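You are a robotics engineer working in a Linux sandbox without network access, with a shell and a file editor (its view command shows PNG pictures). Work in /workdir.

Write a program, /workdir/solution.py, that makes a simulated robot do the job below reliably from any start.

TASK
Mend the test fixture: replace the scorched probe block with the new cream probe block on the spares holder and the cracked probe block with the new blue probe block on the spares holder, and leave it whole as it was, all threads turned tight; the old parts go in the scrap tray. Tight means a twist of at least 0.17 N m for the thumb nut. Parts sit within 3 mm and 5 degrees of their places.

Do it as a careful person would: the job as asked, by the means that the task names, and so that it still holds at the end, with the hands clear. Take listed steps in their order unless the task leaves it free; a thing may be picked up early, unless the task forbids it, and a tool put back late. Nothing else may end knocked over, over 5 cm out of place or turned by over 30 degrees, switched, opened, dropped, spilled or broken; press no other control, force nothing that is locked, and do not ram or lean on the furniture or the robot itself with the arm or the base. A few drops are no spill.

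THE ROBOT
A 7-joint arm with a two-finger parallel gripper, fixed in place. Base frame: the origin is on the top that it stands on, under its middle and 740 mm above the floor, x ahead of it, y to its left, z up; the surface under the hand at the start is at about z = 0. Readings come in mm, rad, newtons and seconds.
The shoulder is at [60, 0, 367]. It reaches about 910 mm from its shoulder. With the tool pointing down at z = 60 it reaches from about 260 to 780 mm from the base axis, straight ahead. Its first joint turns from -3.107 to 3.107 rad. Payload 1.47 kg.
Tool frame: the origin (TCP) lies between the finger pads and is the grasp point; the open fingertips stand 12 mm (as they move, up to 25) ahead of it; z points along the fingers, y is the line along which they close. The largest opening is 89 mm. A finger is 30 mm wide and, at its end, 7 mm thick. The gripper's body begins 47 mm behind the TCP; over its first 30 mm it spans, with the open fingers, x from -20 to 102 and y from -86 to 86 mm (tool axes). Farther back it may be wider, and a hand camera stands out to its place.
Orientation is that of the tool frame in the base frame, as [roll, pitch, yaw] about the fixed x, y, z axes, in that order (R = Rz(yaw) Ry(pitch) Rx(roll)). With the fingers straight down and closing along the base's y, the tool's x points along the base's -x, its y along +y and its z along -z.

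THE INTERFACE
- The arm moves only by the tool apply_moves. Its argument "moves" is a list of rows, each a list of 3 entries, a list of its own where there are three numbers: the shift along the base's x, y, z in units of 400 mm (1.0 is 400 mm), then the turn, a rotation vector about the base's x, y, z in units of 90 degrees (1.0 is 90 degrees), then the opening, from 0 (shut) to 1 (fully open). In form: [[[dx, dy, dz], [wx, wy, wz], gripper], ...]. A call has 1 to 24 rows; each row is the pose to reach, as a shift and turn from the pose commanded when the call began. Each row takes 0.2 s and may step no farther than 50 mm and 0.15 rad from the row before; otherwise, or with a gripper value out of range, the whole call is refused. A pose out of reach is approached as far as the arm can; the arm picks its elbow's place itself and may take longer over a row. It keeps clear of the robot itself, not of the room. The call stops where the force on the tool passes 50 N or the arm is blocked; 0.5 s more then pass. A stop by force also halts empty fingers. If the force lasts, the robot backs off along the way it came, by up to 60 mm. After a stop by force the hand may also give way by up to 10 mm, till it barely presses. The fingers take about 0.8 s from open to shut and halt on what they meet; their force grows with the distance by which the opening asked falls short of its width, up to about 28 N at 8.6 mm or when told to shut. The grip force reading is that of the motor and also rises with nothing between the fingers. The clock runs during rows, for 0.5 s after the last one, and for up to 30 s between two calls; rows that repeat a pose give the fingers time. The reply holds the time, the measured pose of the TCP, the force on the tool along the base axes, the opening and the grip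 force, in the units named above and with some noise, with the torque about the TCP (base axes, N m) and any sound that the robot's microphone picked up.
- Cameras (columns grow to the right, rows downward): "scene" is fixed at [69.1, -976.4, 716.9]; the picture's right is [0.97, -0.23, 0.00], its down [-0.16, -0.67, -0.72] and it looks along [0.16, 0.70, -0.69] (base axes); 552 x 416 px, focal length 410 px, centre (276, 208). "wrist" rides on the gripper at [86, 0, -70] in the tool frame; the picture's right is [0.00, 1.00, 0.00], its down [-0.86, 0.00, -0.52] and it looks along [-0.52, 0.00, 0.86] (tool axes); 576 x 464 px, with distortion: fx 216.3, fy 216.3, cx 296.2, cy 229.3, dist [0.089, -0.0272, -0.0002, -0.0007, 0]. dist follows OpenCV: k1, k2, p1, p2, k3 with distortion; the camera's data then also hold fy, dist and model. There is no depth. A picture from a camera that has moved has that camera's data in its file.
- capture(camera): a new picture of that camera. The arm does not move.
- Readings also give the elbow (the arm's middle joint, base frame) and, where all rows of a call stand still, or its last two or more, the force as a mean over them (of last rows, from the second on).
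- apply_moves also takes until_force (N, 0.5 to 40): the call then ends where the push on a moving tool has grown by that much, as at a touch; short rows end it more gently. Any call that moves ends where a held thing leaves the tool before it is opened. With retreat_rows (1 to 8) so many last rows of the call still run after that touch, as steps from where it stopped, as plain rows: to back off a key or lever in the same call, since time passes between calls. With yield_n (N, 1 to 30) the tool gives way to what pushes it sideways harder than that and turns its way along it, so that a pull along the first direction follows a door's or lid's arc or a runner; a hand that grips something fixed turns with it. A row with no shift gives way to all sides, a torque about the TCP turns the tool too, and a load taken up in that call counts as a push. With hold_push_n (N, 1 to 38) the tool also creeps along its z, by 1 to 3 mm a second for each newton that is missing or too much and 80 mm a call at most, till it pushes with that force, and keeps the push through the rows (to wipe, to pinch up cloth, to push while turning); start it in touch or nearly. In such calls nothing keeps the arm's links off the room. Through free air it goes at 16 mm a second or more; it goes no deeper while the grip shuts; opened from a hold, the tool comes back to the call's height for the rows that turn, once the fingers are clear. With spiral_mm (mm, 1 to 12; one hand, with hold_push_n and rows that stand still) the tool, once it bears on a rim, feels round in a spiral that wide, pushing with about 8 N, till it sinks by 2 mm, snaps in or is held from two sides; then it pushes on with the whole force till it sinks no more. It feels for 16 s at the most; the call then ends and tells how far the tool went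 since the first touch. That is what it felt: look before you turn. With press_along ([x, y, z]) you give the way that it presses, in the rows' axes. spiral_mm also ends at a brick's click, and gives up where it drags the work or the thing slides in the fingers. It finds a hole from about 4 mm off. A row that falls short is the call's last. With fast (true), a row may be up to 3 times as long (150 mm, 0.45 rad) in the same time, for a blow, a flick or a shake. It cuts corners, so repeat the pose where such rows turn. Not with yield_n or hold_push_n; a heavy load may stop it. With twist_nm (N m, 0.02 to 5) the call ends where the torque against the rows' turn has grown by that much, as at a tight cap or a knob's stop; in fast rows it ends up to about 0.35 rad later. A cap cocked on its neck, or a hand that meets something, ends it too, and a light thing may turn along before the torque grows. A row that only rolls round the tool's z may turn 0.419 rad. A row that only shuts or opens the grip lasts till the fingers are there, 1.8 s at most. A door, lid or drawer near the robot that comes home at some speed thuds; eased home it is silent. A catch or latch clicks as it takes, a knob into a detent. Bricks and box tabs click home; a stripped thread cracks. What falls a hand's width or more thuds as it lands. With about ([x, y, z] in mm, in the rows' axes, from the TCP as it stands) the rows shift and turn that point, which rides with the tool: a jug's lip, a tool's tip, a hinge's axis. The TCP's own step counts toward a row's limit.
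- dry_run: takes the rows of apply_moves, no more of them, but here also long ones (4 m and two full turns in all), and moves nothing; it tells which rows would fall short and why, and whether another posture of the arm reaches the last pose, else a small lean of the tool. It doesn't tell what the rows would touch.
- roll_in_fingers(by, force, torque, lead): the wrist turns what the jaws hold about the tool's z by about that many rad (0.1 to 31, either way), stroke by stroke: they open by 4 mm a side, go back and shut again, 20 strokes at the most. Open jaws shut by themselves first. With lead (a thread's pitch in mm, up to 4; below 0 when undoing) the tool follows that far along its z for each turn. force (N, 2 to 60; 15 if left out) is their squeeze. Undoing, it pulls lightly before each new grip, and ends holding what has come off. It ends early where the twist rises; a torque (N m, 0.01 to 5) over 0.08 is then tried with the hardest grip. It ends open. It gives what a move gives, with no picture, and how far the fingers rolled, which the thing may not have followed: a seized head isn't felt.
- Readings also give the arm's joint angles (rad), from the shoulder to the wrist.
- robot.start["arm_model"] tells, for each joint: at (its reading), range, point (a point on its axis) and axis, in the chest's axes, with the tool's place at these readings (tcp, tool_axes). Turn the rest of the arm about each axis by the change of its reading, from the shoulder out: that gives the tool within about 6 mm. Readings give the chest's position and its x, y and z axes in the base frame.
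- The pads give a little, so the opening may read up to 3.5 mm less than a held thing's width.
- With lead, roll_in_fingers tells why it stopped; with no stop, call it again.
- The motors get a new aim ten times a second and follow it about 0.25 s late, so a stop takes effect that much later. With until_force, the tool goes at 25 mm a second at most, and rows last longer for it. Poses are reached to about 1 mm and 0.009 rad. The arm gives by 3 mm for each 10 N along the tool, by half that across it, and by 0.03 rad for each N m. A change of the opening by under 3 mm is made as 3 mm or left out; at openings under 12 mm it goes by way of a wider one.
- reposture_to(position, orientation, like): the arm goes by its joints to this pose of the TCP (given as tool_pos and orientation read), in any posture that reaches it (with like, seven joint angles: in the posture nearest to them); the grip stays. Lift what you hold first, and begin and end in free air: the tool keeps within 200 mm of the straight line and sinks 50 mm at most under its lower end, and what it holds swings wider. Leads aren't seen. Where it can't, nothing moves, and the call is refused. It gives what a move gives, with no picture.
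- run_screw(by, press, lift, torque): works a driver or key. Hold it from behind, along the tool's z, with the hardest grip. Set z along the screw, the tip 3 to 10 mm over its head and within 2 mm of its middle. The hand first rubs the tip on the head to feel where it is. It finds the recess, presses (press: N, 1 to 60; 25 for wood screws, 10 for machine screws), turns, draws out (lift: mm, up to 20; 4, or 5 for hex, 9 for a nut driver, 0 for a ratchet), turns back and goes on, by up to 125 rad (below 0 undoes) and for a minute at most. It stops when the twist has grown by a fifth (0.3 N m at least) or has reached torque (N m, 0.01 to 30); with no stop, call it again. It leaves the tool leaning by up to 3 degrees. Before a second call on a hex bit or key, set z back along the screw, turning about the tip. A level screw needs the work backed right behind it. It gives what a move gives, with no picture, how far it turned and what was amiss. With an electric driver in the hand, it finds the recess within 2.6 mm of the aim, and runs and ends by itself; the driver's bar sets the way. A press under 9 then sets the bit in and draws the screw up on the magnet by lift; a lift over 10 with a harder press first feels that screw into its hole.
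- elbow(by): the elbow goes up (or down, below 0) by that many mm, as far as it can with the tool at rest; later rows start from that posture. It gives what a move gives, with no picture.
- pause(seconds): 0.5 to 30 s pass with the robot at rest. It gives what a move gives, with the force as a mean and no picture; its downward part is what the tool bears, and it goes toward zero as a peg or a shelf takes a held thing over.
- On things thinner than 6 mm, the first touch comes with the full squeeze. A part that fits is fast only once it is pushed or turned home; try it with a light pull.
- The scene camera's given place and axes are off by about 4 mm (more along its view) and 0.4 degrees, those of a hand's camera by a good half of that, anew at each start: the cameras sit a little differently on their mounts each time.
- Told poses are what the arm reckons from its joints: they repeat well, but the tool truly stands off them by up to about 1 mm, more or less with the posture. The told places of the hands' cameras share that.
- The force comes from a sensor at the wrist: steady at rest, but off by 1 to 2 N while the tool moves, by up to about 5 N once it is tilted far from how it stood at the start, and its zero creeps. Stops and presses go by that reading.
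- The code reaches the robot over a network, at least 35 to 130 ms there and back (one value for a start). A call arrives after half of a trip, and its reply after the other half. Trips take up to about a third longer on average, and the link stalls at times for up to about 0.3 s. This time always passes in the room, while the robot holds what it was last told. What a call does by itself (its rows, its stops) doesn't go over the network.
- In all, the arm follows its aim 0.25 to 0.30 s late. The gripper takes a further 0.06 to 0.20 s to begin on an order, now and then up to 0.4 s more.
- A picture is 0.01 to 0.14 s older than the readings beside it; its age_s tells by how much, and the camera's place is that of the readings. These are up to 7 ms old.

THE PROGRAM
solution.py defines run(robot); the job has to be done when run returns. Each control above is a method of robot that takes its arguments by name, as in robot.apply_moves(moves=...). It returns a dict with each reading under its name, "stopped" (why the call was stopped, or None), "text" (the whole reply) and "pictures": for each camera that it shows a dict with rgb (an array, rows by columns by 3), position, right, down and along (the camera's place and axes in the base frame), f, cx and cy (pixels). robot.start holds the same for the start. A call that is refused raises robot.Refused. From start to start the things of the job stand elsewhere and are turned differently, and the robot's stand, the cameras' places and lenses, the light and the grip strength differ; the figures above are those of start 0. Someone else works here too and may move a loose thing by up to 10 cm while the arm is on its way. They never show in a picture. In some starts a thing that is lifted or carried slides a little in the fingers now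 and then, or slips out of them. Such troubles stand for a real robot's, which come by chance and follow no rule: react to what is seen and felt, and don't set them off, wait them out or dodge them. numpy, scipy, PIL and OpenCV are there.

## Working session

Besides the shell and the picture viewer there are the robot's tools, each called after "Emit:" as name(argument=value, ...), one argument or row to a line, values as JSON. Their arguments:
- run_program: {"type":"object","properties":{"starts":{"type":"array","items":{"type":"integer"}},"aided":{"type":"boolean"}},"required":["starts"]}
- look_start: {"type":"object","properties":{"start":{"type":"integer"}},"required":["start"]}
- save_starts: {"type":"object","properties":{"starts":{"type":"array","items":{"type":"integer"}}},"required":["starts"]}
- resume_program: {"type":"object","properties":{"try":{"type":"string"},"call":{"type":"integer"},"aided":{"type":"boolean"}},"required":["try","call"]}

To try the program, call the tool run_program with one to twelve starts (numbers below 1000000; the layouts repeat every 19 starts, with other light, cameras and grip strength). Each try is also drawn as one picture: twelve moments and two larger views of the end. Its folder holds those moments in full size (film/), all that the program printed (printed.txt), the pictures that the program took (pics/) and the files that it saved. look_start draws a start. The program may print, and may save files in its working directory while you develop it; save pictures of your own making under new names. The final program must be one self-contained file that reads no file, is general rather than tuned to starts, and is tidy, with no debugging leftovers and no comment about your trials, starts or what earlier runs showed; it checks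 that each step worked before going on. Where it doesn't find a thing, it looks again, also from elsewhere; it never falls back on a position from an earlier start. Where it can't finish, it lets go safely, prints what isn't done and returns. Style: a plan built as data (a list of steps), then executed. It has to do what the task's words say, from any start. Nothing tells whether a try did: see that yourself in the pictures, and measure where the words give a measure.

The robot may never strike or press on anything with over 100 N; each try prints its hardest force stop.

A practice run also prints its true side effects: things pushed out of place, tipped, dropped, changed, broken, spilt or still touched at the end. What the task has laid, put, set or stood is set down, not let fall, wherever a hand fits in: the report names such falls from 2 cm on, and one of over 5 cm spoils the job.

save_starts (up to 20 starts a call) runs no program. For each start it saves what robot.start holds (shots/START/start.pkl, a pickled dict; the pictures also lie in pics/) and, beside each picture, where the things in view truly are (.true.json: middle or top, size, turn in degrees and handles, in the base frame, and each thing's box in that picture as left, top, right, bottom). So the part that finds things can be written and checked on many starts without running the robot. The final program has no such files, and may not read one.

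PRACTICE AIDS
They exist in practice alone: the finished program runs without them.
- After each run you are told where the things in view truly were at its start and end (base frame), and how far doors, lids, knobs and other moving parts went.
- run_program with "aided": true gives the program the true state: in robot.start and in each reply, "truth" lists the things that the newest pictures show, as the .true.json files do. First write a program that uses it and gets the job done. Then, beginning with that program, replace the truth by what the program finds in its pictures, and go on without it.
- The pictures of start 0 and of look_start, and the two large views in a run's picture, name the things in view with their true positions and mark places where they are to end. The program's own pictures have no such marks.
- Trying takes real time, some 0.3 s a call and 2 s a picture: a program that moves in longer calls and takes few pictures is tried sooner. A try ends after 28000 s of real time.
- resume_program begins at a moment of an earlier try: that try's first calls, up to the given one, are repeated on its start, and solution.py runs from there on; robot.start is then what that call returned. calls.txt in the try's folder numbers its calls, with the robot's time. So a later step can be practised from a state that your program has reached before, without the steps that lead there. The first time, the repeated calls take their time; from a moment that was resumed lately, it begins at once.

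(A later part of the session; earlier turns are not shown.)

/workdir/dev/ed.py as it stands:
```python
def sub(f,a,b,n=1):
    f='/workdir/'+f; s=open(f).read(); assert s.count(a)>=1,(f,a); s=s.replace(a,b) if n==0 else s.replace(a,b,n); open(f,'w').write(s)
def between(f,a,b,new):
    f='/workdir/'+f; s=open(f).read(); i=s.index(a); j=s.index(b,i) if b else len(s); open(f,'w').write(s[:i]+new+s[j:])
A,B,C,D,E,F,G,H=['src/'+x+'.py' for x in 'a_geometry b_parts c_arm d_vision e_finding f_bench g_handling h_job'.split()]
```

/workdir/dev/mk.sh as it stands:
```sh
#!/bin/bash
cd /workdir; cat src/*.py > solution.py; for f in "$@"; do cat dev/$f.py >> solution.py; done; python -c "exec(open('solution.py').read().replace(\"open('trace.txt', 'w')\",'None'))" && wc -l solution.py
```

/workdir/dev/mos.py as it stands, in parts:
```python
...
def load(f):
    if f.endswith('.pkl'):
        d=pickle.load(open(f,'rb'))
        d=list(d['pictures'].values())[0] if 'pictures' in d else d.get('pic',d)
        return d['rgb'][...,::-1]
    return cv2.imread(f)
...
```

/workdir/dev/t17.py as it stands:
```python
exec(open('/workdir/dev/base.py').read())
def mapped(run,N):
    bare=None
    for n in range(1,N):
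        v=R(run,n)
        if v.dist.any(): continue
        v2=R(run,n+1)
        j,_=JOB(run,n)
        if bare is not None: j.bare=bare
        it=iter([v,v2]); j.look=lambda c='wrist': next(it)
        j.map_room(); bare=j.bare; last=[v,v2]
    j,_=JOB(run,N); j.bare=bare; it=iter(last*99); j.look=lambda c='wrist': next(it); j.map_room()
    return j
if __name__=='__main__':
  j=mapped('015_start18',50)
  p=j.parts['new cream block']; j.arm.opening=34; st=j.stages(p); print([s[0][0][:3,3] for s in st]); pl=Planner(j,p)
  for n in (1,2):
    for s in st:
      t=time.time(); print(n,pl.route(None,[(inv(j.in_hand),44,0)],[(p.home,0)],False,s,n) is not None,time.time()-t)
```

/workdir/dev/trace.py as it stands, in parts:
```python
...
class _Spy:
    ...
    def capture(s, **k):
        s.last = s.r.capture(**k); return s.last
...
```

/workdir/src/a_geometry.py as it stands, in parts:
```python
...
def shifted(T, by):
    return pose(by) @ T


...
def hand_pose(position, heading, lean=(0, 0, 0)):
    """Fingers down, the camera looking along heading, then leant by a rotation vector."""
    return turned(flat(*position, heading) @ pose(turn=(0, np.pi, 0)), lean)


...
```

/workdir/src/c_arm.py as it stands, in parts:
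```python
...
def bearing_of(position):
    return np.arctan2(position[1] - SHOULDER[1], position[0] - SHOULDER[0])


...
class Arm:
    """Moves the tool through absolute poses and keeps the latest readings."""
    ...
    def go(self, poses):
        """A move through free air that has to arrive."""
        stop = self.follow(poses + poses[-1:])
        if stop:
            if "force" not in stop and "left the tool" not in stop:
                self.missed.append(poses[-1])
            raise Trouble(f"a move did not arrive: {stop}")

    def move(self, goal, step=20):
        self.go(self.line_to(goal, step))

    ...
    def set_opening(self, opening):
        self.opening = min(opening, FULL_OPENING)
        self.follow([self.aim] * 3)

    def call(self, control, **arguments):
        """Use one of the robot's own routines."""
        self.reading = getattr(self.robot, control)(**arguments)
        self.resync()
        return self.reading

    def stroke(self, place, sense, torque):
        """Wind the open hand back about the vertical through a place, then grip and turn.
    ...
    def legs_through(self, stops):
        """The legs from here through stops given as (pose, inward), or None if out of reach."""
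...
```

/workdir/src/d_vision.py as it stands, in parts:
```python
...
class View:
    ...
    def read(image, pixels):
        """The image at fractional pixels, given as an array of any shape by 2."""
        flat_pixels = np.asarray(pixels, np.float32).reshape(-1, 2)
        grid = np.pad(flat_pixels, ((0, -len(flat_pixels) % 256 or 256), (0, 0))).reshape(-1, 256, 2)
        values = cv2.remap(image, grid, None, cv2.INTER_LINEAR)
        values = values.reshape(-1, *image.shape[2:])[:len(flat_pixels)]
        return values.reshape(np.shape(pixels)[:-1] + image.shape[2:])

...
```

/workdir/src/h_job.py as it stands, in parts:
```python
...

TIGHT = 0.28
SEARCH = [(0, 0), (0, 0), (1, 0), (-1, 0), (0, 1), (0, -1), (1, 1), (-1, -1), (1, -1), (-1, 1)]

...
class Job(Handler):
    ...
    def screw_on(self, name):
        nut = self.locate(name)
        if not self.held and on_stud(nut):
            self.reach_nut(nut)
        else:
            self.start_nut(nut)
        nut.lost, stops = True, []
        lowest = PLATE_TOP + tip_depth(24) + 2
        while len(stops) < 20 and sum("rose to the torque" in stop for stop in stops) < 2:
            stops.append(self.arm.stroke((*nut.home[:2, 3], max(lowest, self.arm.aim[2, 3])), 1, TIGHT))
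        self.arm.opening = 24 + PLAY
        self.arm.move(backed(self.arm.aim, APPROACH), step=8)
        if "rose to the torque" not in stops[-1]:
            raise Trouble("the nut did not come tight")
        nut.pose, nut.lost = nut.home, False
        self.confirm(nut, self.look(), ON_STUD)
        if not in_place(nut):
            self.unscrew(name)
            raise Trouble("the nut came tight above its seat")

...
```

```bash
cd /workdir; cat > dev/t25.py <<'EOF'
import glob,pickle,os,numpy as np,re
for run in sorted(os.listdir('runs')):
    if run[:3] not in ('018','022','023','024'): continue
    fs=sorted(glob.glob(f'runs/{run}/v*.pkl'))
    def nuts(fs):
        for f in fs:
            t=[x for x in (pickle.load(open(f,'rb'))['truth'] or []) if x['name']=='thumb nut']
            if len(t)==2: return t
    a=nuts(fs); b=nuts(fs[::-1])
    tr=open(f'runs/{run}/trace.txt').read()
    print(run,[round(((y['yaw']-a[0]['yaw'])+180)%360-180) for y in b],[y['centre'][2] for y in a],[y['centre'][2] for y in b], re.findall(r"rose to the torque asked for \{'fingers rolled': ([-\d.]+)",tr), re.findall(r"set_opening 14.0 -> ([\d.]+)",tr)[:2])
print(a[0])
EOF
python dev/t25.py; grep -h "roll_in_fingers" runs/024_start29/trace.txt | sed 's/ j \[.*\]//' | cut -c1-150 | head -50
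```

```text
018_start0 [-31, -25] [72.0, 72.0] [72.0, 72.0] ['2.985', '0.367', '2.147', '0.017'] ['22.7', '23.2']
018_start1 [-39, 30] [72.0, 72.0] [72.0, 72.0] ['2.548', '0.367', '2.985', '0.017'] ['23.7', '22.8']
018_start18 [-19, -34] [72.0, 72.0] [72.0, 72.0] ['2.147', '0.017', '2.566', '0.017'] ['22.2', '21.8']
022_start21 [-16, 9] [72.0, 72.0] [8.0, 8.0] [] []
022_start23 [-23, -10] [72.0, 72.0] [72.0, 72.0] ['2.601', '0.035', '2.164', '0.017'] ['23.7', '23.2']
022_start25 [26, 0] [72.0, 72.0] [72.0, 72.0] ['2.566', '0.367', '2.147', '0.017'] ['24.1', '22.3']
022_start28 [-7, -62] [72.0, 72.0] [72.0, 72.0] ['2.566', '0.017', '2.147', '0.017'] ['22.3', '24.0']
022_start31 [-72, -23] [72.0, 72.0] [72.0, 72.0] ['2.566', '0.367', '2.443', '0.017'] ['22.8', '22.4']
022_start34 [-20, -18] [72.0, 72.0] [72.0, 72.0] ['2.007', '0.017', '2.321', '0.017'] ['22.2', '23.0']
023_start21 [-6, -13] [72.0, 72.0] [72.0, 72.0] ['2.566', '0.367', '2.548', '0.017'] ['23.9', '22.9']
023_start22 [-7, -24] [72.0, 72.0] [72.0, 72.0] ['2.583', '0.017', '2.583', '0.175'] ['23.8', '22.0']
023_start24 [-9, 10] [72.0, 72.0] [8.0, 8.0] [] []
023_start26 [-32, -12] [72.0, 72.0] [72.0, 72.0] ['2.583', '0.017', '2.147', '0.017'] ['23.0', '22.3']
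023_start27 [-13, -27] [72.0, 72.0] [72.0, 72.0] ['2.985', '0.017', '2.566', '0.017'] ['23.4', '22.4']
023_start29 [-20, -26] [72.0, 72.0] [72.0, 72.0] ['2.147', '0.175', '2.025', '0.017'] ['22.9', '22.4']
023_start30 [-51, -29] [72.0, 72.0] [72.0, 72.0] ['3.002', '0.017', '3.002', '0.017'] ['22.0', '22.8']
023_start32 [-24, -28] [72.0, 72.0] [72.0, 72.0] ['2.025', '0.017', '2.566', '0.175'] ['23.0', '22.7']
023_start33 [-51, -24] [72.0, 72.0] [72.0, 72.0] ['2.007', '0.017', '2.426', '0.017'] ['24.0', '22.4']
023_start35 [-48, -18] [72.0, 72.0] [72.0, 72.0] ['2.025', '0.017', '3.107', '0.017'] ['24.0', '23.6']
023_start36 [-25, -40] [72.0, 72.0] [72.0, 72.0] ['2.95', '0.244', '2.409', '0.349'] ['23.1', '24.1']
024_start24 [-67, 2] [72.0, 72.0] [72.0, 72.0] ['2.985', '0.017', '2.566', '0.506'] ['23.9', '23.6']
024_start29 [-21, -26] [72.0, 72.0] [72.0, 72.0] ['2.147', '0.175', '2.147', '0.017'] ['22.1', '22.9']
{'name': 'thumb nut', 'centre': [260.0, -288.0, 72.0], 'size': [24.0, 24.0, 15.0], 'yaw': -90.0, 'tilt': 0, 'foot_top_z': [64.0, 79.0]}
[106 p18] call roll_in_fingers -4.0 z 92.9 w 35.6 None {'fingers rolled': -3.997} 
[125 p18] call roll_in_fingers -4.0 z 93.8 w 35.6 None {'fingers rolled': -3.997} 
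[144 p18] call roll_in_fingers -4.0 z 94.1 w 35.9 None {'fingers rolled': -3.997} 
[163 p18] call roll_in_fingers -4.0 z 94.7 w 35.9 None {'fingers rolled': -3.997} 
[182 p18] call roll_in_fingers -4.0 z 95.4 w 35.6 None {'fingers rolled': -3.997} 
[202 p18] call roll_in_fingers -4.0 z 96.1 w 35.6 None {'fingers rolled': -3.997} 
[221 p18] call roll_in_fingers -4.0 z 96.7 w 35.1 None {'fingers rolled': -3.997} 
[240 p18] call roll_in_fingers -4.0 z 97.5 w 34.3 None {'fingers rolled': -3.997} 
[259 p18] call roll_in_fingers -4.0 z 97.9 w 34.3 None {'fingers rolled': -3.997} 
[276 p18] call roll_in_fingers -4.0 z 103.7 w 22.4 it has come off its thread and is still held {'fingers rolled': -3.997} 
[317 p24] call roll_in_fingers -4.0 z 93.9 w 35.9 None {'fingers rolled': -3.997} 
[336 p24] call roll_in_fingers -4.0 z 94.1 w 35.6 None {'fingers rolled': -3.997} 
[355 p24] call roll_in_fingers -4.0 z 94.5 w 35.6 None {'fingers rolled': -3.997} 
[375 p24] call roll_in_fingers -4.0 z 94.5 w 34.8 None {'fingers rolled': -3.997} 
[394 p24] call roll_in_fingers -4.0 z 95.2 w 34.3 None {'fingers rolled': -3.997} 
[413 p24] call roll_in_fingers -4.0 z 95.1 w 34.3 None {'fingers rolled': -3.997} 
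[432 p24] call roll_in_fingers -4.0 z 95.3 w 34.3 None {'fingers rolled': -3.997} 
[451 p24] call roll_in_fingers -4.0 z 95.5 w 34.3 None {'fingers rolled': -3.997} 
[471 p24] call roll_in_fingers -4.0 z 95.8 w 34.3 None {'fingers rolled': -3.997} 
[488 p24] call roll_in_fingers -4.0 z 102.0 w 23.1 it has come off its thread and is still held {'fingers rolled': -3.997} 
[758 p70] call roll_in_fingers 4.0 z 97.7 w 35.6 None {'fingers rolled': 3.997} 
[775 p70] call roll_in_fingers 4.0 z 97.8 w 35.1 None {'fingers rolled': 3.997} 
[791 p70] call roll_in_fingers 4.0 z 96.2 w 34.3 None {'fingers rolled': 3.997} 
[808 p70] call roll_in_fingers 4.0 z 96.3 w 34.3 None {'fingers rolled': 3.997} 
[825 p70] call roll_in_fingers 4.0 z 95.2 w 34.3 None {'fingers rolled': 3.997} 
[842 p70] call roll_in_fingers 4.0 z 95.0 w 34.8 None {'fingers rolled': 3.997} 
[858 p70] call roll_in_fingers 4.0 z 94.3 w 35.1 None {'fingers rolled': 3.997} 
[875 p70] call roll_in_fingers 4.0 z 93.6 w 35.6 None {'fingers rolled': 3.997} 
[892 p70] call roll_in_fingers 4.0 z 93.4 w 35.9 None {'fingers rolled': 3.997} 
[916 p70] call roll_in_fingers 4.0 z 93.4 w 36.4 the twist at the wrist rose to the torque asked for {'fingers rolled': 2.147} 
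[932 p70] call roll_in_fingers 4.0 z 93.4 w 35.6 the twist at the wrist rose to the torque asked for {'fingers rolled': 0.175} 
[969 p74] call roll_in_fingers 4.0 z 98.1 w 35.6 None {'fingers rolled': 3.997} 
[986 p74] call roll_in_fingers 4.0 z 97.8 w 35.9 None {'fingers rolled': 3.997} 
[1003 p74] call roll_in_fingers 4.0 z 97.8 w 35.9 None {'fingers rolled': 3.997} 
[1020 p74] call roll_in_fingers 4.0 z 97.5 w 35.9 None {'fingers rolled': 3.997} 
[1037 p74] call roll_in_fingers 4.0 z 96.9 w 35.6 None {'fingers rolled': 3.997} 
[1054 p74] call roll_in_fingers 4.0 z 96.5 w 35.1 None {'fingers rolled': 3.997} 
[1070 p74] call roll_in_fingers 4.0 z 96.9 w 34.8 None {'fingers rolled': 3.997} 
[1087 p74] call roll_in_fingers 4.0 z 96.2 w 34.3 None {'fingers rolled': 3.997} 
[1104 p74] call roll_in_fingers 4.0 z 96.3 w 34.3 None {'fingers rolled': 3.997} 
[1128 p74] call roll_in_fingers 4.0 z 96.0 w 34.3 the twist at the wrist rose to the torque asked for {'fingers rolled': 2.147} 
[1142 p74] call roll_in_fingers 4.0 z 95.8 w 34.3 the twist at the wrist rose to the torque asked for {'fingers rolled': 0.017} 
```

```bash
cd /workdir; cat > dev/twist.py <<'EOF'


def run(robot):
    arm = Arm(robot)
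    for (x, y), sense, torques in (((260, -288), 1, (0.28, 0.35, 0.42, 0.5, 0.6)), ((260, -512), -1, (0.12, 0.17, 0.2, 0.24, 0.28, 0.34))):
        arm.opening = 34
        up = hand_pose((x, y, 200), bearing_of((x, y)) - np.pi + sense * 1.5)
        for leg in arm.legs_through([(up, 0)]): arm.go(leg)
        arm.move(shifted(up, (0, 0, -108.5)), step=8)
        for q in torques:
            r = arm.call("roll_in_fingers", by=sense * 0.8, force=28, torque=q, lead=sense * 1.0)
            t = [(t["yaw"]) for t in robot.capture(camera="scene")["truth"] if t["name"] == "thumb nut"]
            print(sense, q, r["stopped"], r["fingers rolled"], t, [l for l in r["text"].split("\n") if "sound" in l or "crack" in l or "hear" in l])
        arm.set_opening(34); arm.move(shifted(arm.aim, (0, 0, 100)), step=8)
EOF
dev/mk.sh twist
```

```text
1736 solution.py
```

Emit:
resume_program(
  try="024_start29",
  call=402,
  aided=true,
)

```text
start 29: the program ran to its end; ended at 1315 s after 30 calls; force stops 0; side effects: none; picture: runs/027_start29/film.png
truly, at the start (base frame, mm): cream probe block middle [260.0, -340.0, 51.0], turned -90.0 degrees; cream probe block middle [337.0, -421.0, 17.0], turned -21.0 degrees; blue probe block middle [389.0, -244.0, 17.0], turned 43.0 degrees; blue probe block middle [260.0, -460.0, 51.0], turned -90.0 degrees; guide plate middle [260.0, -400.0, 60.0], turned -90.0 degrees; thumb nut middle [260.0, -288.0, 72.0], turned -90.0 degrees; thumb nut middle [260.0, -512.0, 72.0], turned -90.0 degrees; scorched probe block middle [260.0, -380.0, 51.0], turned -90.0 degrees; cracked probe block middle [260.0, -420.0, 51.0], turned -90.0 degrees; scrap top [260.0, -670.0, 4.0], turned -90.0 degrees; torch middle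 [30.0, -780.0, 22.0], turned -103.0 degrees; scrap tray middle [260.0, -670.0, 18.0], turned -90.0 degrees
truly, at the end (base frame, mm): cream probe block middle [260.0, -340.0, 51.0], turned -90.0 degrees; cream probe block middle [260.0, -380.0, 51.0], turned -90.0 degrees; blue probe block middle [260.0, -420.0, 51.0], turned -90.0 degrees; blue probe block middle [260.0, -460.0, 51.0], turned -90.0 degrees; guide plate middle [261.0, -401.0, 60.0], turned -90.0 degrees; thumb nut middle [260.0, -288.0, 72.0], turned -127.0 degrees; thumb nut middle [260.0, -512.0, 72.0], turned -24.0 degrees; scorched probe block middle [260.0, -646.0, 21.0], turned -92.0 degrees; cracked probe block middle [261.0, -695.0, 21.0], turned -90.0 degrees; scrap top [260.0, -670.0, 4.0], turned -90.0 degrees; scrap tray middle [260.0, -670.0, 18.0], turned -90.0 degrees; leaflet middle [556.0, -415.0, 133.0], turned -94.0 degrees; torch middle [30.0, -780.0, 22.0], turned -103.0 degrees; spares holder middle [260.0, -135.0, 6.0], turned -90.0 degrees
1 0.28 the twist at the wrist rose to the torque asked for 0.017 [-114.0, -116.0] []
1 0.35 None 0.803 [-119.0, -116.0] []
1 0.42 the twist at the wrist rose to the torque asked for 0.175 [-124.0, -116.0] []
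1 0.5 None 0.803 [-127.0, -116.0] []
1 0.6 None 0.803 [-127.0, -116.0] []
-1 0.12 the twist at the wrist rose to the torque asked for 0.0 [-127.0, -116.0] []
-1 0.17 the twist at the wrist rose to the torque asked for -0.017 [-127.0, -116.0] []
-1 0.2 the twist at the wrist rose to the torque asked for -0.017 [-127.0, -115.0] []
-1 0.24 the twist at the wrist rose to the torque asked for -0.017 [-127.0, -114.0] []
-1 0.28 None -0.803 [-127.0, -69.0] []
-1 0.34 None -0.803 [-127.0, -24.0] []
```

```bash
cd /workdir; grep -h "Trouble" runs/02[234]_*/trace.txt | sed 's/^\[[^]]*\] //' | cut -c1-130 | sort | uniq -c | sort -rn | head -30; (timeout 560 python dev/t24.py 0 8 > /tmp/mc0.txt 2>&1 &  timeout 560 python dev/t24.py 1 8 > /tmp/mc1.txt 2>&1; wait); cat /tmp/mc0.txt /tmp/mc1.txt
```

```text
     12 Trouble (fit the new blue block): no grip suits the part
     11 Trouble (fit the new blue block): it found no way there; nothing moved
      4 Trouble (fit the new cream block): the fingers met something on the way to the part
      2 Trouble (screw the first thumb nut tight): the part is not where it was expected
      2 Trouble (put the scorched block in the scrap tray): the part left the fingers
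      2 Trouble (measure the fixture): the fixture's edges do not fit
      2 Trouble (find the new cream block): a move did not arrive: it ended elsewhere
      1 Trouble (lay the second thumb nut aside): the part is not where it was expected
      1 Trouble (lay the second thumb nut aside): a move did not arrive: stopped in row 19: the held thing left the tool; the commanded po
      1 Trouble (fit the new blue block): the part has slid too far in the fingers
      1 Trouble (fit the new blue block): a move did not arrive: it ended elsewhere
018_start0 0(2) 1(10) 1(15) 0(1) 0(0) 0(0) 1(12) 0(1)
018_start18 0(0) 0(0) 0(0) 0(0) 1(3) 0(0) 0(0) 0(0)
022_start23 0(0) 1(8) 0(2) 1(4) 1(7) 1(5) 0(1) 0(0)
   fail 022_start28 route base [226.68 -85.31] r 242 fix [-229.34 -210.2    22.  ] tilt 90 yaxis [-0. -0. -1.] cl 0 [22. 44. 22.]
   fail 022_start28 route base [600.49 -59.82] r 603 fix [16.81 72.27 11.  ] tilt 0 yaxis [-0.95  0.3   0.  ] cl -1 [272. 112.  34.]
022_start28 0(0) X(3) 0(1) 0(1) X(5) 0(1) 1(4) 0(0)
022_start34 0(1) 1(11) 0(1) 0(1) 0(0) 1(27) 0(1) 0(1)
   fail 023_start22 route base [154.77 188.71] r 244 fix [-245.33 -123.04   22.  ] tilt 90 yaxis [ 0. -0.  1.] cl 3 [290. 352. 102.]
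023_start22 1(7) 1(3) X(2) 0(0) 1(4) 0(1) 0(0) 0(0)
023_start26 0(0) 0(0) 0(1) 0(0) 0(0) 0(0) 0(0) 0(0)
   fail 023_start29 route base [ 443.24 -317.01] r 545 fix [-82.41 183.71  11.  ] tilt 90 yaxis [ 0.07 -1.    0.  ] cl 3 [424. 197. 268.]
023_start29 0(0) 0(0) X(3) 1(31) 0(1) 0(0) 0(0) 0(0)
   fail 023_start32 route base [   1.69 -208.52] r 209 fix [-351.17  -56.82   11.  ] tilt 90 yaxis [-0.24  0.97 -0.  ] cl 44 [290. 352. 102.]
023_start32 1(1) X(3) 1(2) 0(0) 0(0) 1(10) 0(0) 1(2)
   fail 023_start35 route base [180.41 106.91] r 210 fix [-269.61 -152.58   11.  ] tilt 90 yaxis [1.   0.04 0.  ] cl 18 [290. 352. 102.]
   fail 023_start35 route base [486.45 377.31] r 616 fix [ 36.87 117.33  11.  ] tilt 90 yaxis [0.28 0.96 0.  ] cl 1 [424. 197. 268.]
023_start35 0(0) X(2) X(2) 0(0) 0(0) 0(0) 0(1) 0(1)
   fail 018_start1 route base [ 55.27 236.27] r 243 fix [-264.19  134.21   11.  ] tilt 0 yaxis [ 0.41 -0.91  0.  ] cl 5 [290. 352. 102.]
018_start1 0(0) 1(7) 0(0) 1(5) 0(0) 1(5) X(5) 0(0)
   fail 022_start21 route base [489.55  69.38] r 494 fix [-3.82 84.92 11.  ] tilt 90 yaxis [-0.33 -0.94  0.  ] cl 5 [272. 112.  34.]
022_start21 X(3) 0(0) 0(0) 0(1) 1(5) 0(0) 0(1) 1(2)
   fail 022_start25 route base [ 435.4  -237.75] r 496 fix [-73.67  80.98  11.  ] tilt 90 yaxis [-0.44 -0.9   0.  ] cl 0 [272. 112.  34.]
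   fail 022_start25 route base [ 545.23 -226.74] r 590 fix [ -3.67 166.32  22.  ] tilt 90 yaxis [ 0. -0.  1.] cl 9 [424. 197. 268.]
022_start25 X(3) 1(4) 0(0) 0(0) 0(0) 1(5) 0(0) X(2)
   fail 022_start31 route base [ 228.95 -289.41] r 369 fix [-111.05  -80.27   11.  ] tilt 90 yaxis [-0.58 -0.82 -0.  ] cl 0 [272. 112.  34.]
022_start31 0(1) 0(1) X(3) 1(2) 2(3) 0(0) 2(6) 0(1)
   fail 023_start21 route base [219.48  75.32] r 232 fix [-198.71 -102.02   11.  ] tilt 0 yaxis [ 0.77 -0.64  0.  ] cl 5 [22. 44. 22.]
023_start21 1(2) 0(0) 1(6) 0(0) X(5) 1(5) 0(3) 0(1)
   fail 023_start24 route base [159.08 177.76] r 239 fix [-362.95  -70.4    11.  ] tilt 0 yaxis [ 0.94 -0.33  0.  ] cl 0 [290. 352. 102.]
023_start24 0(0) 0(0) X(5) 0(0) 0(1) 0(1) 1(5) 0(1)
023_start27 0(0) 0(0) 1(3) 0(0) 0(0) 0(0) 0(1) 0(0)
   fail 023_start30 route base [164.24 307.29] r 348 fix [-166.13  190.87   11.  ] tilt 0 yaxis [-0.9  -0.43 -0.  ] cl 0 [424. 197. 268.]
   fail 023_start30 route base [177.37 135.94] r 223 fix [-278.11   60.5    22.  ] tilt 90 yaxis [ 0. -0. -1.] cl 19 [290. 352. 102.]
023_start30 0(0) 0(0) X(5) X(3) 0(0) 0(0) 0(9) 1(28)
023_start33 1(12) 1(5) 0(0) 0(0) 2(13) 1(5) 0(1) 1(13)
023_start36 0(0) 1(5) 2(3) 1(9) 0(1) 0(1) 0(1) 0(1)
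```

```bash
cd /workdir; cat > /tmp/e.py <<'EOF'
exec(open('/workdir/dev/ed.py').read())
sub(H,"TIGHT = 0.28\n","TIGHT, TIGHT_ENOUGH = 0.28, 0.21  # N m; the lesser is for fingers that slip before the greater\n")
sub(H,'''            stops.append(self.arm.stroke((*nut.home[:2, 3], max(lowest, self.arm.aim[2, 3])), 1, TIGHT))
''','''            torque = TIGHT if len(stops) < 14 else TIGHT_ENOUGH
            stops.append(self.arm.stroke((*nut.home[:2, 3], max(lowest, self.arm.aim[2, 3])), 1, torque))
''')
EOF
python /tmp/e.py; dev/mk.sh trace; for r in $(grep -l "fingers met something\|not where it was expected\|edges do not fit\|ended elsewhere" runs/02[234]_*/trace.txt); do echo $r; grep "Trouble" $r | cut -c1-140 | head -5; done
```

```text
1789 solution.py
runs/022_start21/trace.txt
[688 p61] Trouble (fit the new blue block): it found no way there; nothing moved
[697 p63] Trouble (fit the new blue block): it found no way there; nothing moved
[705 p65] Trouble (fit the new blue block): it found no way there; nothing moved
[719 p67] Trouble (fit the new blue block): a move did not arrive: it ended elsewhere
[730 p69] Trouble (fit the new blue block): it found no way there; nothing moved
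runs/022_start25/trace.txt
[506 p29] Trouble (lay the second thumb nut aside): the part is not where it was expected
[585 p43] Trouble (put the scorched block in the scrap tray): the part left the fingers
runs/022_start31/trace.txt
[35 p7] Trouble (measure the fixture): the fixture's edges do not fit
[76 p12] Trouble (measure the fixture): the fixture's edges do not fit
[649 p51] Trouble (put the scorched block in the scrap tray): the part left the fingers
runs/023_start29/trace.txt
[625 p46] Trouble (fit the new cream block): the fingers met something on the way to the part
[656 p49] Trouble (fit the new cream block): the fingers met something on the way to the part
[689 p52] Trouble (fit the new cream block): the fingers met something on the way to the part
[722 p55] Trouble (fit the new cream block): the fingers met something on the way to the part
runs/023_start32/trace.txt
[738 p68] Trouble (screw the first thumb nut tight): the part is not where it was expected
runs/023_start35/trace.txt
[490 p27] Trouble (lay the second thumb nut aside): a move did not arrive: stopped in row 19: the held thing left the tool; the commanded po
[747 p69] Trouble (screw the first thumb nut tight): the part is not where it was expected
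runs/023_start36/trace.txt
[51 p11] Trouble (find the new cream block): a move did not arrive: it ended elsewhere
[64 p15] Trouble (find the new cream block): a move did not arrive: it ended elsewhere
```

Emit:
run_program(
  starts=[40,41,42,43,44,45,46,47,48,49,50,51],
  aided=true,
)

```text
start 40: the program ran to its end; ended at 1297 s after 484 calls; force stops 0; side effects: none; picture: runs/028_start40/film.png
truly, at the start (base frame, mm): cream probe block middle [389.0, 50.0, 51.0], turned -45.0 degrees; cream probe block middle [269.0, 156.0, 19.0], turned 1.0 degrees; blue probe block middle [190.0, 34.0, 23.0], turned -34.0 degrees; blue probe block middle [474.0, -35.0, 51.0], turned -45.0 degrees; guide plate middle [431.0, 7.0, 60.0], turned -45.0 degrees; thumb nut middle [352.0, 86.0, 72.0], turned -45.0 degrees; thumb nut middle [511.0, -72.0, 72.0], turned -45.0 degrees; scorched probe block middle [417.0, 21.0, 51.0], turned -45.0 degrees; cracked probe block middle [445.0, -7.0, 51.0], turned -45.0 degrees; scrap top [622.0, -184.0, 4.0], turned -45.0 degrees; torch middle [537.0, -424.0, 22.0], turned -58.0 degrees
truly, at the end (base frame, mm): cream probe block middle [389.0, 50.0, 51.0], turned -45.0 degrees; cream probe block middle [417.0, 22.0, 51.0], turned -45.0 degrees; blue probe block middle [446.0, -7.0, 51.0], turned -45.0 degrees; blue probe block middle [474.0, -35.0, 51.0], turned -45.0 degrees; guide plate middle [432.0, 7.0, 60.0], turned -45.0 degrees; thumb nut middle [352.0, 86.0, 72.0], turned -63.0 degrees; thumb nut middle [511.0, -72.0, 72.0], turned -111.0 degrees; scorched probe block middle [642.0, -201.0, 21.0], turned -43.0 degrees; cracked probe block middle [607.0, -167.0, 21.0], turned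 -45.0 degrees; scrap top [622.0, -184.0, 4.0], turned -45.0 degrees; spares holder middle [221.0, 100.0, 6.0], turned -74.0 degrees; leaflet middle [715.0, 139.0, 133.0], turned -43.0 degrees; scrap tray middle [622.0, -184.0, 18.0], turned -45.0 degrees
Trouble (fit the new cream block): a move did not arrive: stopped in row 4: the held thing left the tool; the commanded pose is now the measured one
The fixture is mended.
clock 1297.2 pictures 94

start 41: the program ran to its end; ended at 1166 s after 398 calls; force stops 0; side effects: none; picture: runs/028_start41/film.png
truly, at the start (base frame, mm): cream probe block middle [340.0, 310.0, 51.0], turned 0.0 degrees; cream probe block middle [340.0, 409.0, 17.0], turned 15.0 degrees; blue probe block middle [37.0, 352.0, 17.0], turned 6.0 degrees; blue probe block middle [460.0, 310.0, 51.0], turned 0.0 degrees; guide plate middle [400.0, 310.0, 60.0], turned 0.0 degrees; thumb nut middle [288.0, 310.0, 72.0], turned 0.0 degrees; thumb nut middle [512.0, 310.0, 72.0], turned 0.0 degrees; scorched probe block middle [380.0, 310.0, 51.0], turned 0.0 degrees; cracked probe block middle [420.0, 310.0, 51.0], turned 0.0 degrees; scrap top [670.0, 310.0, 4.0], turned 0.0 degrees
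truly, at the end (base frame, mm): cream probe block middle [340.0, 310.0, 51.0], turned 0.0 degrees; cream probe block middle [380.0, 310.0, 51.0], turned 0.0 degrees; blue probe block middle [420.0, 310.0, 51.0], turned 0.0 degrees; blue probe block middle [460.0, 310.0, 51.0], turned 0.0 degrees; guide plate middle [401.0, 311.0, 60.0], turned 0.0 degrees; thumb nut middle [288.0, 310.0, 72.0], turned -11.0 degrees; thumb nut middle [512.0, 310.0, 72.0], turned -21.0 degrees; scorched probe block middle [697.0, 311.0, 21.0], turned 1.0 degrees; cracked probe block middle [647.0, 311.0, 21.0], turned 0.0 degrees; scrap top [670.0, 310.0, 4.0], turned 0.0 degrees; spares holder middle [135.0, 310.0, 6.0], turned 0.0 degrees; scrap tray middle [670.0, 310.0, 18.0], turned 0.0 degrees; leaflet middle [510.0, 589.0, 133.0], turned -8.0 degrees
The fixture is mended.
clock 1165.4 pictures 82

start 42: the program ran to its end; ended at 1196 s after 393 calls; force stops 0; side effects: none; picture: runs/028_start42/film.png
truly, at the start (base frame, mm): cream probe block middle [190.0, 440.0, 51.0], turned 90.0 degrees; cream probe block middle [76.0, 286.0, 17.0], turned 172.0 degrees; blue probe block middle [316.0, 218.0, 21.0], turned 72.0 degrees; blue probe block middle [190.0, 560.0, 51.0], turned 90.0 degrees; guide plate middle [190.0, 500.0, 60.0], turned 90.0 degrees; thumb nut middle [190.0, 388.0, 72.0], turned 90.0 degrees; thumb nut middle [190.0, 612.0, 72.0], turned 90.0 degrees; scorched probe block middle [190.0, 480.0, 51.0], turned 90.0 degrees; cracked probe block middle [190.0, 520.0, 51.0], turned 90.0 degrees; scrap top [190.0, 770.0, 4.0], turned 90.0 degrees; spares holder middle [253.0, 257.0, 6.0], turned 91.0 degrees; leaflet middle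 [-86.0, 567.0, 133.0], turned 72.0 degrees; scrap tray middle [190.0, 770.0, 18.0], turned 90.0 degrees
truly, at the end (base frame, mm): cream probe block middle [190.0, 440.0, 51.0], turned 90.0 degrees; cream probe block middle [190.0, 480.0, 51.0], turned 90.0 degrees; blue probe block middle [190.0, 520.0, 51.0], turned 90.0 degrees; blue probe block middle [190.0, 560.0, 51.0], turned 90.0 degrees; guide plate middle [190.0, 501.0, 60.0], turned 90.0 degrees; thumb nut middle [190.0, 388.0, 72.0], turned 55.0 degrees; thumb nut middle [190.0, 612.0, 72.0], turned 77.0 degrees; scorched probe block middle [190.0, 747.0, 21.0], turned 89.0 degrees; cracked probe block middle [191.0, 797.0, 21.0], turned 90.0 degrees; scrap top [190.0, 770.0, 4.0], turned 90.0 degrees; spares holder middle [253.0, 257.0, 6.0], turned 91.0 degrees; scrap tray middle [190.0, 770.0, 18.0], turned 90.0 degrees; leaflet middle [-86.0, 567.0, 133.0], turned 72.0 degrees
The fixture is mended.
clock 1195.8 pictures 82

start 43: the program ran to its end; ended at 1339 s after 408 calls; force stops 0; side effects: none; picture: runs/028_start43/film.png
truly, at the start (base frame, mm): cream probe block middle [424.0, 14.0, 51.0], turned -45.0 degrees; cream probe block middle [367.0, 212.0, 17.0], turned -121.0 degrees; blue probe block middle [497.0, 48.0, 17.0], turned -161.0 degrees; blue probe block middle [509.0, -71.0, 51.0], turned -45.0 degrees; guide plate middle [467.0, -28.0, 60.0], turned -45.0 degrees; thumb nut middle [387.0, 51.0, 72.0], turned -45.0 degrees; thumb nut middle [546.0, -107.0, 72.0], turned -45.0 degrees; scorched probe block middle [453.0, -14.0, 51.0], turned -45.0 degrees; cracked probe block middle [481.0, -42.0, 51.0], turned -45.0 degrees; scrap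 top [658.0, -219.0, 4.0], turned -45.0 degrees; spares holder middle [279.0, 159.0, 6.0], turned -45.0 degrees
truly, at the end (base frame, mm): cream probe block middle [424.0, 14.0, 51.0], turned -45.0 degrees; cream probe block middle [453.0, -14.0, 51.0], turned -45.0 degrees; blue probe block middle [481.0, -42.0, 51.0], turned -45.0 degrees; blue probe block middle [509.0, -71.0, 51.0], turned -45.0 degrees; guide plate middle [468.0, -28.0, 60.0], turned -45.0 degrees; thumb nut middle [387.0, 51.0, 72.0], turned -71.0 degrees; thumb nut middle [446.0, -182.0, 8.0], turned -114.0 degrees; scorched probe block middle [676.0, -237.0, 21.0], turned -45.0 degrees; cracked probe block middle [641.0, -201.0, 21.0], turned -45.0 degrees; scrap top [658.0, -219.0, 4.0], turned -45.0 degrees; scrap tray middle [658.0, -219.0, 18.0], turned -45.0 degrees; leaflet middle [759.0, 72.0, 133.0], turned -27.0 degrees; torch middle [573.0, -459.0, 22.0], turned -58.0 degrees; spares holder middle [279.0, 159.0, 6.0], turned -45.0 degrees
Trouble (screw the second thumb nut tight): a move did not arrive: stopped in row 7: the held thing left the tool; the commanded pose is now the measured one
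Trouble (screw the second thumb nut tight): no grip suits the part
Trouble (screw the second thumb nut tight): no grip suits the part
Trouble (screw the second thumb nut tight): no grip suits the part
Trouble (screw the second thumb nut tight): no grip suits the part
Trouble (screw the second thumb nut tight): no grip suits the part
Trouble (screw the second thumb nut tight): no grip suits the part
Trouble (screw the second thumb nut tight): no grip suits the part
Trouble (screw the second thumb nut tight): no grip suits the part
Trouble (screw the second thumb nut tight): no grip suits the part
Trouble (screw the second thumb nut tight): no grip suits the part
Trouble (screw the second thumb nut tight): no grip suits the part
Not done: screw the second thumb nut tight; check that the scorched block lies in the tray; check that the cracked block lies in the tray; take the hand away
clock 1338.4 pictures 101

start 44: the program ran to its end; ended at 1289 s after 444 calls; force stops 0; side effects: none; picture: runs/028_start44/film.png
truly, at the start (base frame, mm): cream probe block middle [389.0, -304.0, 51.0], turned -45.0 degrees; cream probe block middle [488.0, -259.0, 17.0], turned -65.0 degrees; blue probe block middle [102.0, -212.0, 17.0], turned 55.0 degrees; blue probe block middle [474.0, -389.0, 51.0], turned -45.0 degrees; guide plate middle [431.0, -346.0, 60.0], turned -45.0 degrees; thumb nut middle [352.0, -267.0, 72.0], turned -45.0 degrees; thumb nut middle [511.0, -426.0, 72.0], turned -45.0 degrees; scorched probe block middle [417.0, -332.0, 51.0], turned -45.0 degrees; cracked probe block middle [446.0, -361.0, 51.0], turned -45.0 degrees; scrap top [622.0, -537.0, 4.0], turned -45.0 degrees
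truly, at the end (base frame, mm): cream probe block middle [389.0, -304.0, 51.0], turned -45.0 degrees; cream probe block middle [417.0, -332.0, 51.0], turned -45.0 degrees; blue probe block middle [445.0, -361.0, 51.0], turned -45.0 degrees; blue probe block middle [474.0, -389.0, 51.0], turned -45.0 degrees; guide plate middle [432.0, -347.0, 60.0], turned -45.0 degrees; thumb nut middle [352.0, -267.0, 72.0], turned -56.0 degrees; thumb nut middle [511.0, -426.0, 72.0], turned -44.0 degrees; scorched probe block middle [605.0, -522.0, 21.0], turned -47.0 degrees; cracked probe block middle [640.0, -557.0, 21.0], turned -46.0 degrees; scrap top [622.0, -537.0, 4.0], turned -45.0 degrees; leaflet middle [553.0, -77.0, 133.0], turned -41.0 degrees; scrap tray middle [622.0, -537.0, 18.0], turned -45.0 degrees; spares holder middle [244.0, -159.0, 6.0], turned -45.0 degrees
Trouble (fit the new blue block): a move did not arrive: stopped in row 13: the held thing left the tool; the commanded pose is now the measured one
The fixture is mended.
clock 1288.5 pictures 93

start 45: the program ran to its end; ended at 1258 s after 438 calls; force stops 0; side effects: none; picture: runs/028_start45/film.png
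truly, at the start (base frame, mm): cream probe block middle [190.0, 440.0, 51.0], turned 90.0 degrees; cream probe block middle [369.0, 539.0, 17.0], turned 23.0 degrees; blue probe block middle [287.0, 167.0, 17.0], turned -41.0 degrees; blue probe block middle [190.0, 560.0, 51.0], turned 90.0 degrees; guide plate middle [190.0, 500.0, 60.0], turned 90.0 degrees; thumb nut middle [190.0, 388.0, 72.0], turned 90.0 degrees; thumb nut middle [190.0, 612.0, 72.0], turned 90.0 degrees; scorched probe block middle [190.0, 480.0, 51.0], turned 90.0 degrees; cracked probe block middle [190.0, 520.0, 51.0], turned 90.0 degrees; scrap top [190.0, 770.0, 4.0], turned 90.0 degrees; leaflet middle [-62.0, 441.0, 133.0], turned 105.0 degrees; spares holder middle [190.0, 235.0, 6.0], turned 90.0 degrees
truly, at the end (base frame, mm): cream probe block middle [190.0, 440.0, 51.0], turned 90.0 degrees; cream probe block middle [190.0, 480.0, 51.0], turned 90.0 degrees; blue probe block middle [190.0, 520.0, 51.0], turned 90.0 degrees; blue probe block middle [190.0, 560.0, 51.0], turned 90.0 degrees; guide plate middle [191.0, 501.0, 60.0], turned 90.0 degrees; thumb nut middle [190.0, 388.0, 72.0], turned 59.0 degrees; thumb nut middle [190.0, 612.0, 72.0], turned 73.0 degrees; scorched probe block middle [191.0, 747.0, 21.0], turned 89.0 degrees; cracked probe block middle [189.0, 796.0, 21.0], turned 90.0 degrees; scrap top [190.0, 770.0, 4.0], turned 90.0 degrees; spares holder middle [190.0, 235.0, 6.0], turned 90.0 degrees; leaflet middle [-62.0, 441.0, 133.0], turned 105.0 degrees; scrap tray middle [190.0, 770.0, 18.0], turned 90.0 degrees
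Trouble (fit the new cream block): a move did not arrive: stopped in row 3: the held thing left the tool; the commanded pose is now the measured one
Trouble (fit the new blue block): a move did not arrive: stopped in row 7: the held thing left the tool; the commanded pose is now the measured one
The fixture is mended.
clock 1257.9 pictures 90

start 46: the program ran to its end; ended at 1182 s after 397 calls; force stops 0; side effects: none; picture: runs/028_start46/film.png
truly, at the start (base frame, mm): cream probe block middle [248.0, -375.0, 51.0], turned -45.0 degrees; cream probe block middle [225.0, -216.0, 17.0], turned -164.0 degrees; blue probe block middle [13.0, -328.0, 17.0], turned 8.0 degrees; blue probe block middle [332.0, -460.0, 51.0], turned -45.0 degrees; guide plate middle [290.0, -417.0, 60.0], turned -45.0 degrees; thumb nut middle [211.0, -338.0, 72.0], turned -45.0 degrees; thumb nut middle [369.0, -496.0, 72.0], turned -45.0 degrees; scorched probe block middle [276.0, -403.0, 51.0], turned -45.0 degrees; cracked probe block middle [304.0, -431.0, 51.0], turned -45.0 degrees; scrap top [481.0, -608.0, 4.0], turned -45.0 degrees; leaflet middle [517.0, -234.0, 133.0], turned -37.0 degrees; spares holder middle [103.0, -230.0, 6.0], turned -45.0 degrees
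truly, at the end (base frame, mm): cream probe block middle [248.0, -375.0, 51.0], turned -45.0 degrees; cream probe block middle [276.0, -403.0, 51.0], turned -45.0 degrees; blue probe block middle [304.0, -432.0, 51.0], turned -45.0 degrees; blue probe block middle [332.0, -460.0, 51.0], turned -45.0 degrees; guide plate middle [291.0, -418.0, 60.0], turned -45.0 degrees; thumb nut middle [211.0, -338.0, 72.0], turned -72.0 degrees; thumb nut middle [369.0, -496.0, 72.0], turned -72.0 degrees; scorched probe block middle [453.0, -581.0, 21.0], turned -45.0 degrees; cracked probe block middle [499.0, -625.0, 21.0], turned -45.0 degrees; scrap top [481.0, -608.0, 4.0], turned -45.0 degrees; scrap tray middle [481.0, -608.0, 18.0], turned -45.0 degrees; leaflet middle [517.0, -234.0, 133.0], turned -37.0 degrees; spares holder middle [103.0, -230.0, 6.0], turned -45.0 degrees
The fixture is mended.
clock 1181.5 pictures 82

start 47: the program ran to its end; ended at 1234 s after 434 calls; force stops 0; side effects: none; picture: runs/028_start47/film.png
truly, at the start (base frame, mm): cream probe block middle [495.0, -56.0, 51.0], turned -45.0 degrees; cream probe block middle [215.0, 55.0, 17.0], turned 3.0 degrees; blue probe block middle [252.0, -80.0, 17.0], turned 65.0 degrees; blue probe block middle [580.0, -141.0, 51.0], turned -45.0 degrees; guide plate middle [537.0, -99.0, 60.0], turned -45.0 degrees; thumb nut middle [458.0, -20.0, 72.0], turned -45.0 degrees; thumb nut middle [617.0, -178.0, 72.0], turned -45.0 degrees; scorched probe block middle [523.0, -85.0, 51.0], turned -45.0 degrees; cracked probe block middle [552.0, -113.0, 51.0], turned -45.0 degrees; scrap top [728.0, -290.0, 4.0], turned -45.0 degrees
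truly, at the end (base frame, mm): cream probe block middle [495.0, -56.0, 51.0], turned -45.0 degrees; cream probe block middle [523.0, -85.0, 51.0], turned -44.0 degrees; blue probe block middle [552.0, -113.0, 51.0], turned -45.0 degrees; blue probe block middle [580.0, -141.0, 51.0], turned -45.0 degrees; guide plate middle [538.0, -99.0, 60.0], turned -45.0 degrees; thumb nut middle [458.0, -20.0, 72.0], turned -116.0 degrees; thumb nut middle [617.0, -178.0, 72.0], turned -108.0 degrees; scorched probe block middle [712.0, -272.0, 21.0], turned -45.0 degrees; cracked probe block middle [749.0, -309.0, 21.0], turned -45.0 degrees; scrap top [728.0, -290.0, 4.0], turned -45.0 degrees; leaflet middle [740.0, -18.0, 133.0], turned -40.0 degrees; spares holder middle [350.0, 88.0, 6.0], turned -45.0 degrees; scrap tray middle [728.0, -290.0, 18.0], turned -45.0 degrees
The fixture is mended.
clock 1234.4 pictures 87

start 48: the program ran to its end; ended at 1215 s after 407 calls; force stops 0; side effects: none; picture: runs/028_start48/film.png
truly, at the start (base frame, mm): cream probe block middle [260.0, -340.0, 51.0], turned -90.0 degrees; cream probe block middle [337.0, -421.0, 17.0], turned -21.0 degrees; blue probe block middle [389.0, -244.0, 17.0], turned 43.0 degrees; blue probe block middle [260.0, -460.0, 51.0], turned -90.0 degrees; guide plate middle [260.0, -400.0, 60.0], turned -90.0 degrees; thumb nut middle [260.0, -288.0, 72.0], turned -90.0 degrees; thumb nut middle [260.0, -512.0, 72.0], turned -90.0 degrees; scorched probe block middle [260.0, -380.0, 51.0], turned -90.0 degrees; cracked probe block middle [260.0, -420.0, 51.0], turned -90.0 degrees; scrap top [260.0, -670.0, 4.0], turned -90.0 degrees; spares holder middle [260.0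, -135.0, 6.0], turned -90.0 degrees; scrap tray middle [260.0, -670.0, 18.0], turned -90.0 degrees
truly, at the end (base frame, mm): cream probe block middle [260.0, -340.0, 51.0], turned -90.0 degrees; cream probe block middle [260.0, -380.0, 51.0], turned -90.0 degrees; blue probe block middle [260.0, -420.0, 51.0], turned -90.0 degrees; blue probe block middle [260.0, -460.0, 51.0], turned -90.0 degrees; guide plate middle [260.0, -401.0, 60.0], turned -90.0 degrees; thumb nut middle [260.0, -288.0, 72.0], turned 160.0 degrees; thumb nut middle [260.0, -512.0, 72.0], turned -115.0 degrees; scorched probe block middle [260.0, -647.0, 21.0], turned -89.0 degrees; cracked probe block middle [261.0, -697.0, 21.0], turned -90.0 degrees; scrap top [260.0, -670.0, 4.0], turned -90.0 degrees; spares holder middle [260.0, -135.0, 6.0], turned -90.0 degrees; scrap tray middle [260.0, -670.0, 18.0], turned -90.0 degrees; leaflet middle [556.0, -415.0, 133.0], turned -94.0 degrees
The fixture is mended.
clock 1214.7 pictures 83

start 49: the program ran to its end; ended at 1164 s after 398 calls; force stops 0; side effects: none; picture: runs/028_start49/film.png
truly, at the start (base frame, mm): cream probe block middle [375.0, 248.0, 51.0], turned 45.0 degrees; cream probe block middle [403.0, 25.0, 17.0], turned -107.0 degrees; blue probe block middle [332.0, 93.0, 17.0], turned -51.0 degrees; blue probe block middle [459.0, 333.0, 51.0], turned 45.0 degrees; guide plate middle [417.0, 290.0, 60.0], turned 45.0 degrees; thumb nut middle [338.0, 211.0, 72.0], turned 45.0 degrees; thumb nut middle [496.0, 369.0, 72.0], turned 45.0 degrees; scorched probe block middle [403.0, 276.0, 51.0], turned 45.0 degrees; cracked probe block middle [431.0, 304.0, 51.0], turned 45.0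 degrees; scrap top [608.0, 481.0, 4.0], turned 45.0 degrees; leaflet middle [327.0, 491.0, 133.0], turned 34.0 degrees; spares holder middle [230.0, 103.0, 6.0], turned 45.0 degrees
truly, at the end (base frame, mm): cream probe block middle [375.0, 248.0, 51.0], turned 45.0 degrees; cream probe block middle [403.0, 276.0, 51.0], turned 45.0 degrees; blue probe block middle [432.0, 304.0, 51.0], turned 45.0 degrees; blue probe block middle [459.0, 333.0, 51.0], turned 45.0 degrees; guide plate middle [418.0, 290.0, 60.0], turned 45.0 degrees; thumb nut middle [338.0, 211.0, 72.0], turned 16.0 degrees; thumb nut middle [496.0, 369.0, 72.0], turned -6.0 degrees; scorched probe block middle [592.0, 464.0, 21.0], turned 46.0 degrees; cracked probe block middle [626.0, 499.0, 21.0], turned 45.0 degrees; scrap top [608.0, 481.0, 4.0], turned 45.0 degrees; leaflet middle [327.0, 491.0, 133.0], turned 34.0 degrees; scrap tray middle [608.0, 481.0, 18.0], turned 45.0 degrees; spares holder middle [230.0, 103.0, 6.0], turned 45.0 degrees
The fixture is mended.
clock 1164.0 pictures 82

start 50: the program ran to its end; ended at 1272 s after 453 calls; force stops 0; side effects: none; picture: runs/028_start50/film.png
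truly, at the start (base frame, mm): cream probe block middle [310.0, -340.0, 51.0], turned -90.0 degrees; cream probe block middle [205.0, -176.0, 17.0], turned 172.0 degrees; blue probe block middle [420.0, -221.0, 17.0], turned -17.0 degrees; blue probe block middle [310.0, -460.0, 51.0], turned -90.0 degrees; guide plate middle [310.0, -400.0, 60.0], turned -90.0 degrees; thumb nut middle [310.0, -288.0, 72.0], turned -90.0 degrees; thumb nut middle [310.0, -512.0, 72.0], turned -90.0 degrees; scorched probe block middle [310.0, -380.0, 51.0], turned -90.0 degrees; cracked probe block middle [310.0, -420.0, 51.0], turned -90.0 degrees; scrap top [310.0, -670.0, 4.0], turned -90.0 degrees
truly, at the end (base frame, mm): cream probe block middle [310.0, -340.0, 51.0], turned -90.0 degrees; cream probe block middle [310.0, -380.0, 51.0], turned -90.0 degrees; blue probe block middle [310.0, -420.0, 51.0], turned -90.0 degrees; blue probe block middle [310.0, -460.0, 51.0], turned -90.0 degrees; guide plate middle [310.0, -401.0, 60.0], turned -90.0 degrees; thumb nut middle [310.0, -288.0, 72.0], turned -118.0 degrees; thumb nut middle [310.0, -512.0, 72.0], turned -119.0 degrees; scorched probe block middle [333.0, -627.0, 21.0], turned -90.0 degrees; cracked probe block middle [311.0, -696.0, 21.0], turned -90.0 degrees; scrap top [310.0, -670.0, 4.0], turned -90.0 degrees; scrap tray middle [310.0, -670.0, 18.0], turned -90.0 degrees; spares holder middle [310.0, -135.0, 6.0], turned -90.0 degrees
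Trouble (lay the guide plate aside): the part left the fingers
The fixture is mended.
clock 1272.3 pictures 91

start 51: the program ran to its end; ended at 1194 s after 418 calls; force stops 0; side effects: none; picture: runs/028_start51/film.png
truly, at the start (base frame, mm): cream probe block middle [248.0, -375.0, 51.0], turned -45.0 degrees; cream probe block middle [259.0, -257.0, 17.0], turned 106.0 degrees; blue probe block middle [17.0, -342.0, 17.0], turned -50.0 degrees; blue probe block middle [332.0, -460.0, 51.0], turned -45.0 degrees; guide plate middle [290.0, -417.0, 60.0], turned -45.0 degrees; thumb nut middle [211.0, -338.0, 72.0], turned -45.0 degrees; thumb nut middle [369.0, -496.0, 72.0], turned -45.0 degrees; scorched probe block middle [276.0, -403.0, 51.0], turned -45.0 degrees; cracked probe block middle [304.0, -431.0, 51.0], turned -45.0 degrees; scrap top [481.0, -608.0, 4.0], turned -45.0 degrees; leaflet middle [432.0, -162.0, 133.0], turned -53.0 degrees
truly, at the end (base frame, mm): cream probe block middle [248.0, -375.0, 51.0], turned -45.0 degrees; cream probe block middle [276.0, -403.0, 51.0], turned -45.0 degrees; blue probe block middle [304.0, -432.0, 51.0], turned -45.0 degrees; blue probe block middle [332.0, -460.0, 51.0], turned -45.0 degrees; guide plate middle [291.0, -418.0, 60.0], turned -45.0 degrees; thumb nut middle [211.0, -338.0, 72.0], turned -66.0 degrees; thumb nut middle [369.0, -496.0, 72.0], turned -69.0 degrees; spares holder middle [103.0, -230.0, 6.0], turned -45.0 degrees; scrap tray middle [481.0, -608.0, 18.0], turned -45.0 degrees; leaflet middle [432.0, -162.0, 133.0], turned -53.0 degrees
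Trouble (lay the guide plate aside): a move did not arrive: stopped in row 11: the held thing left the tool; the commanded pose is now the measured one
Trouble (put the guide plate back): the part is not where it was expected
The fixture is mended.
clock 1193.8 pictures 85
```

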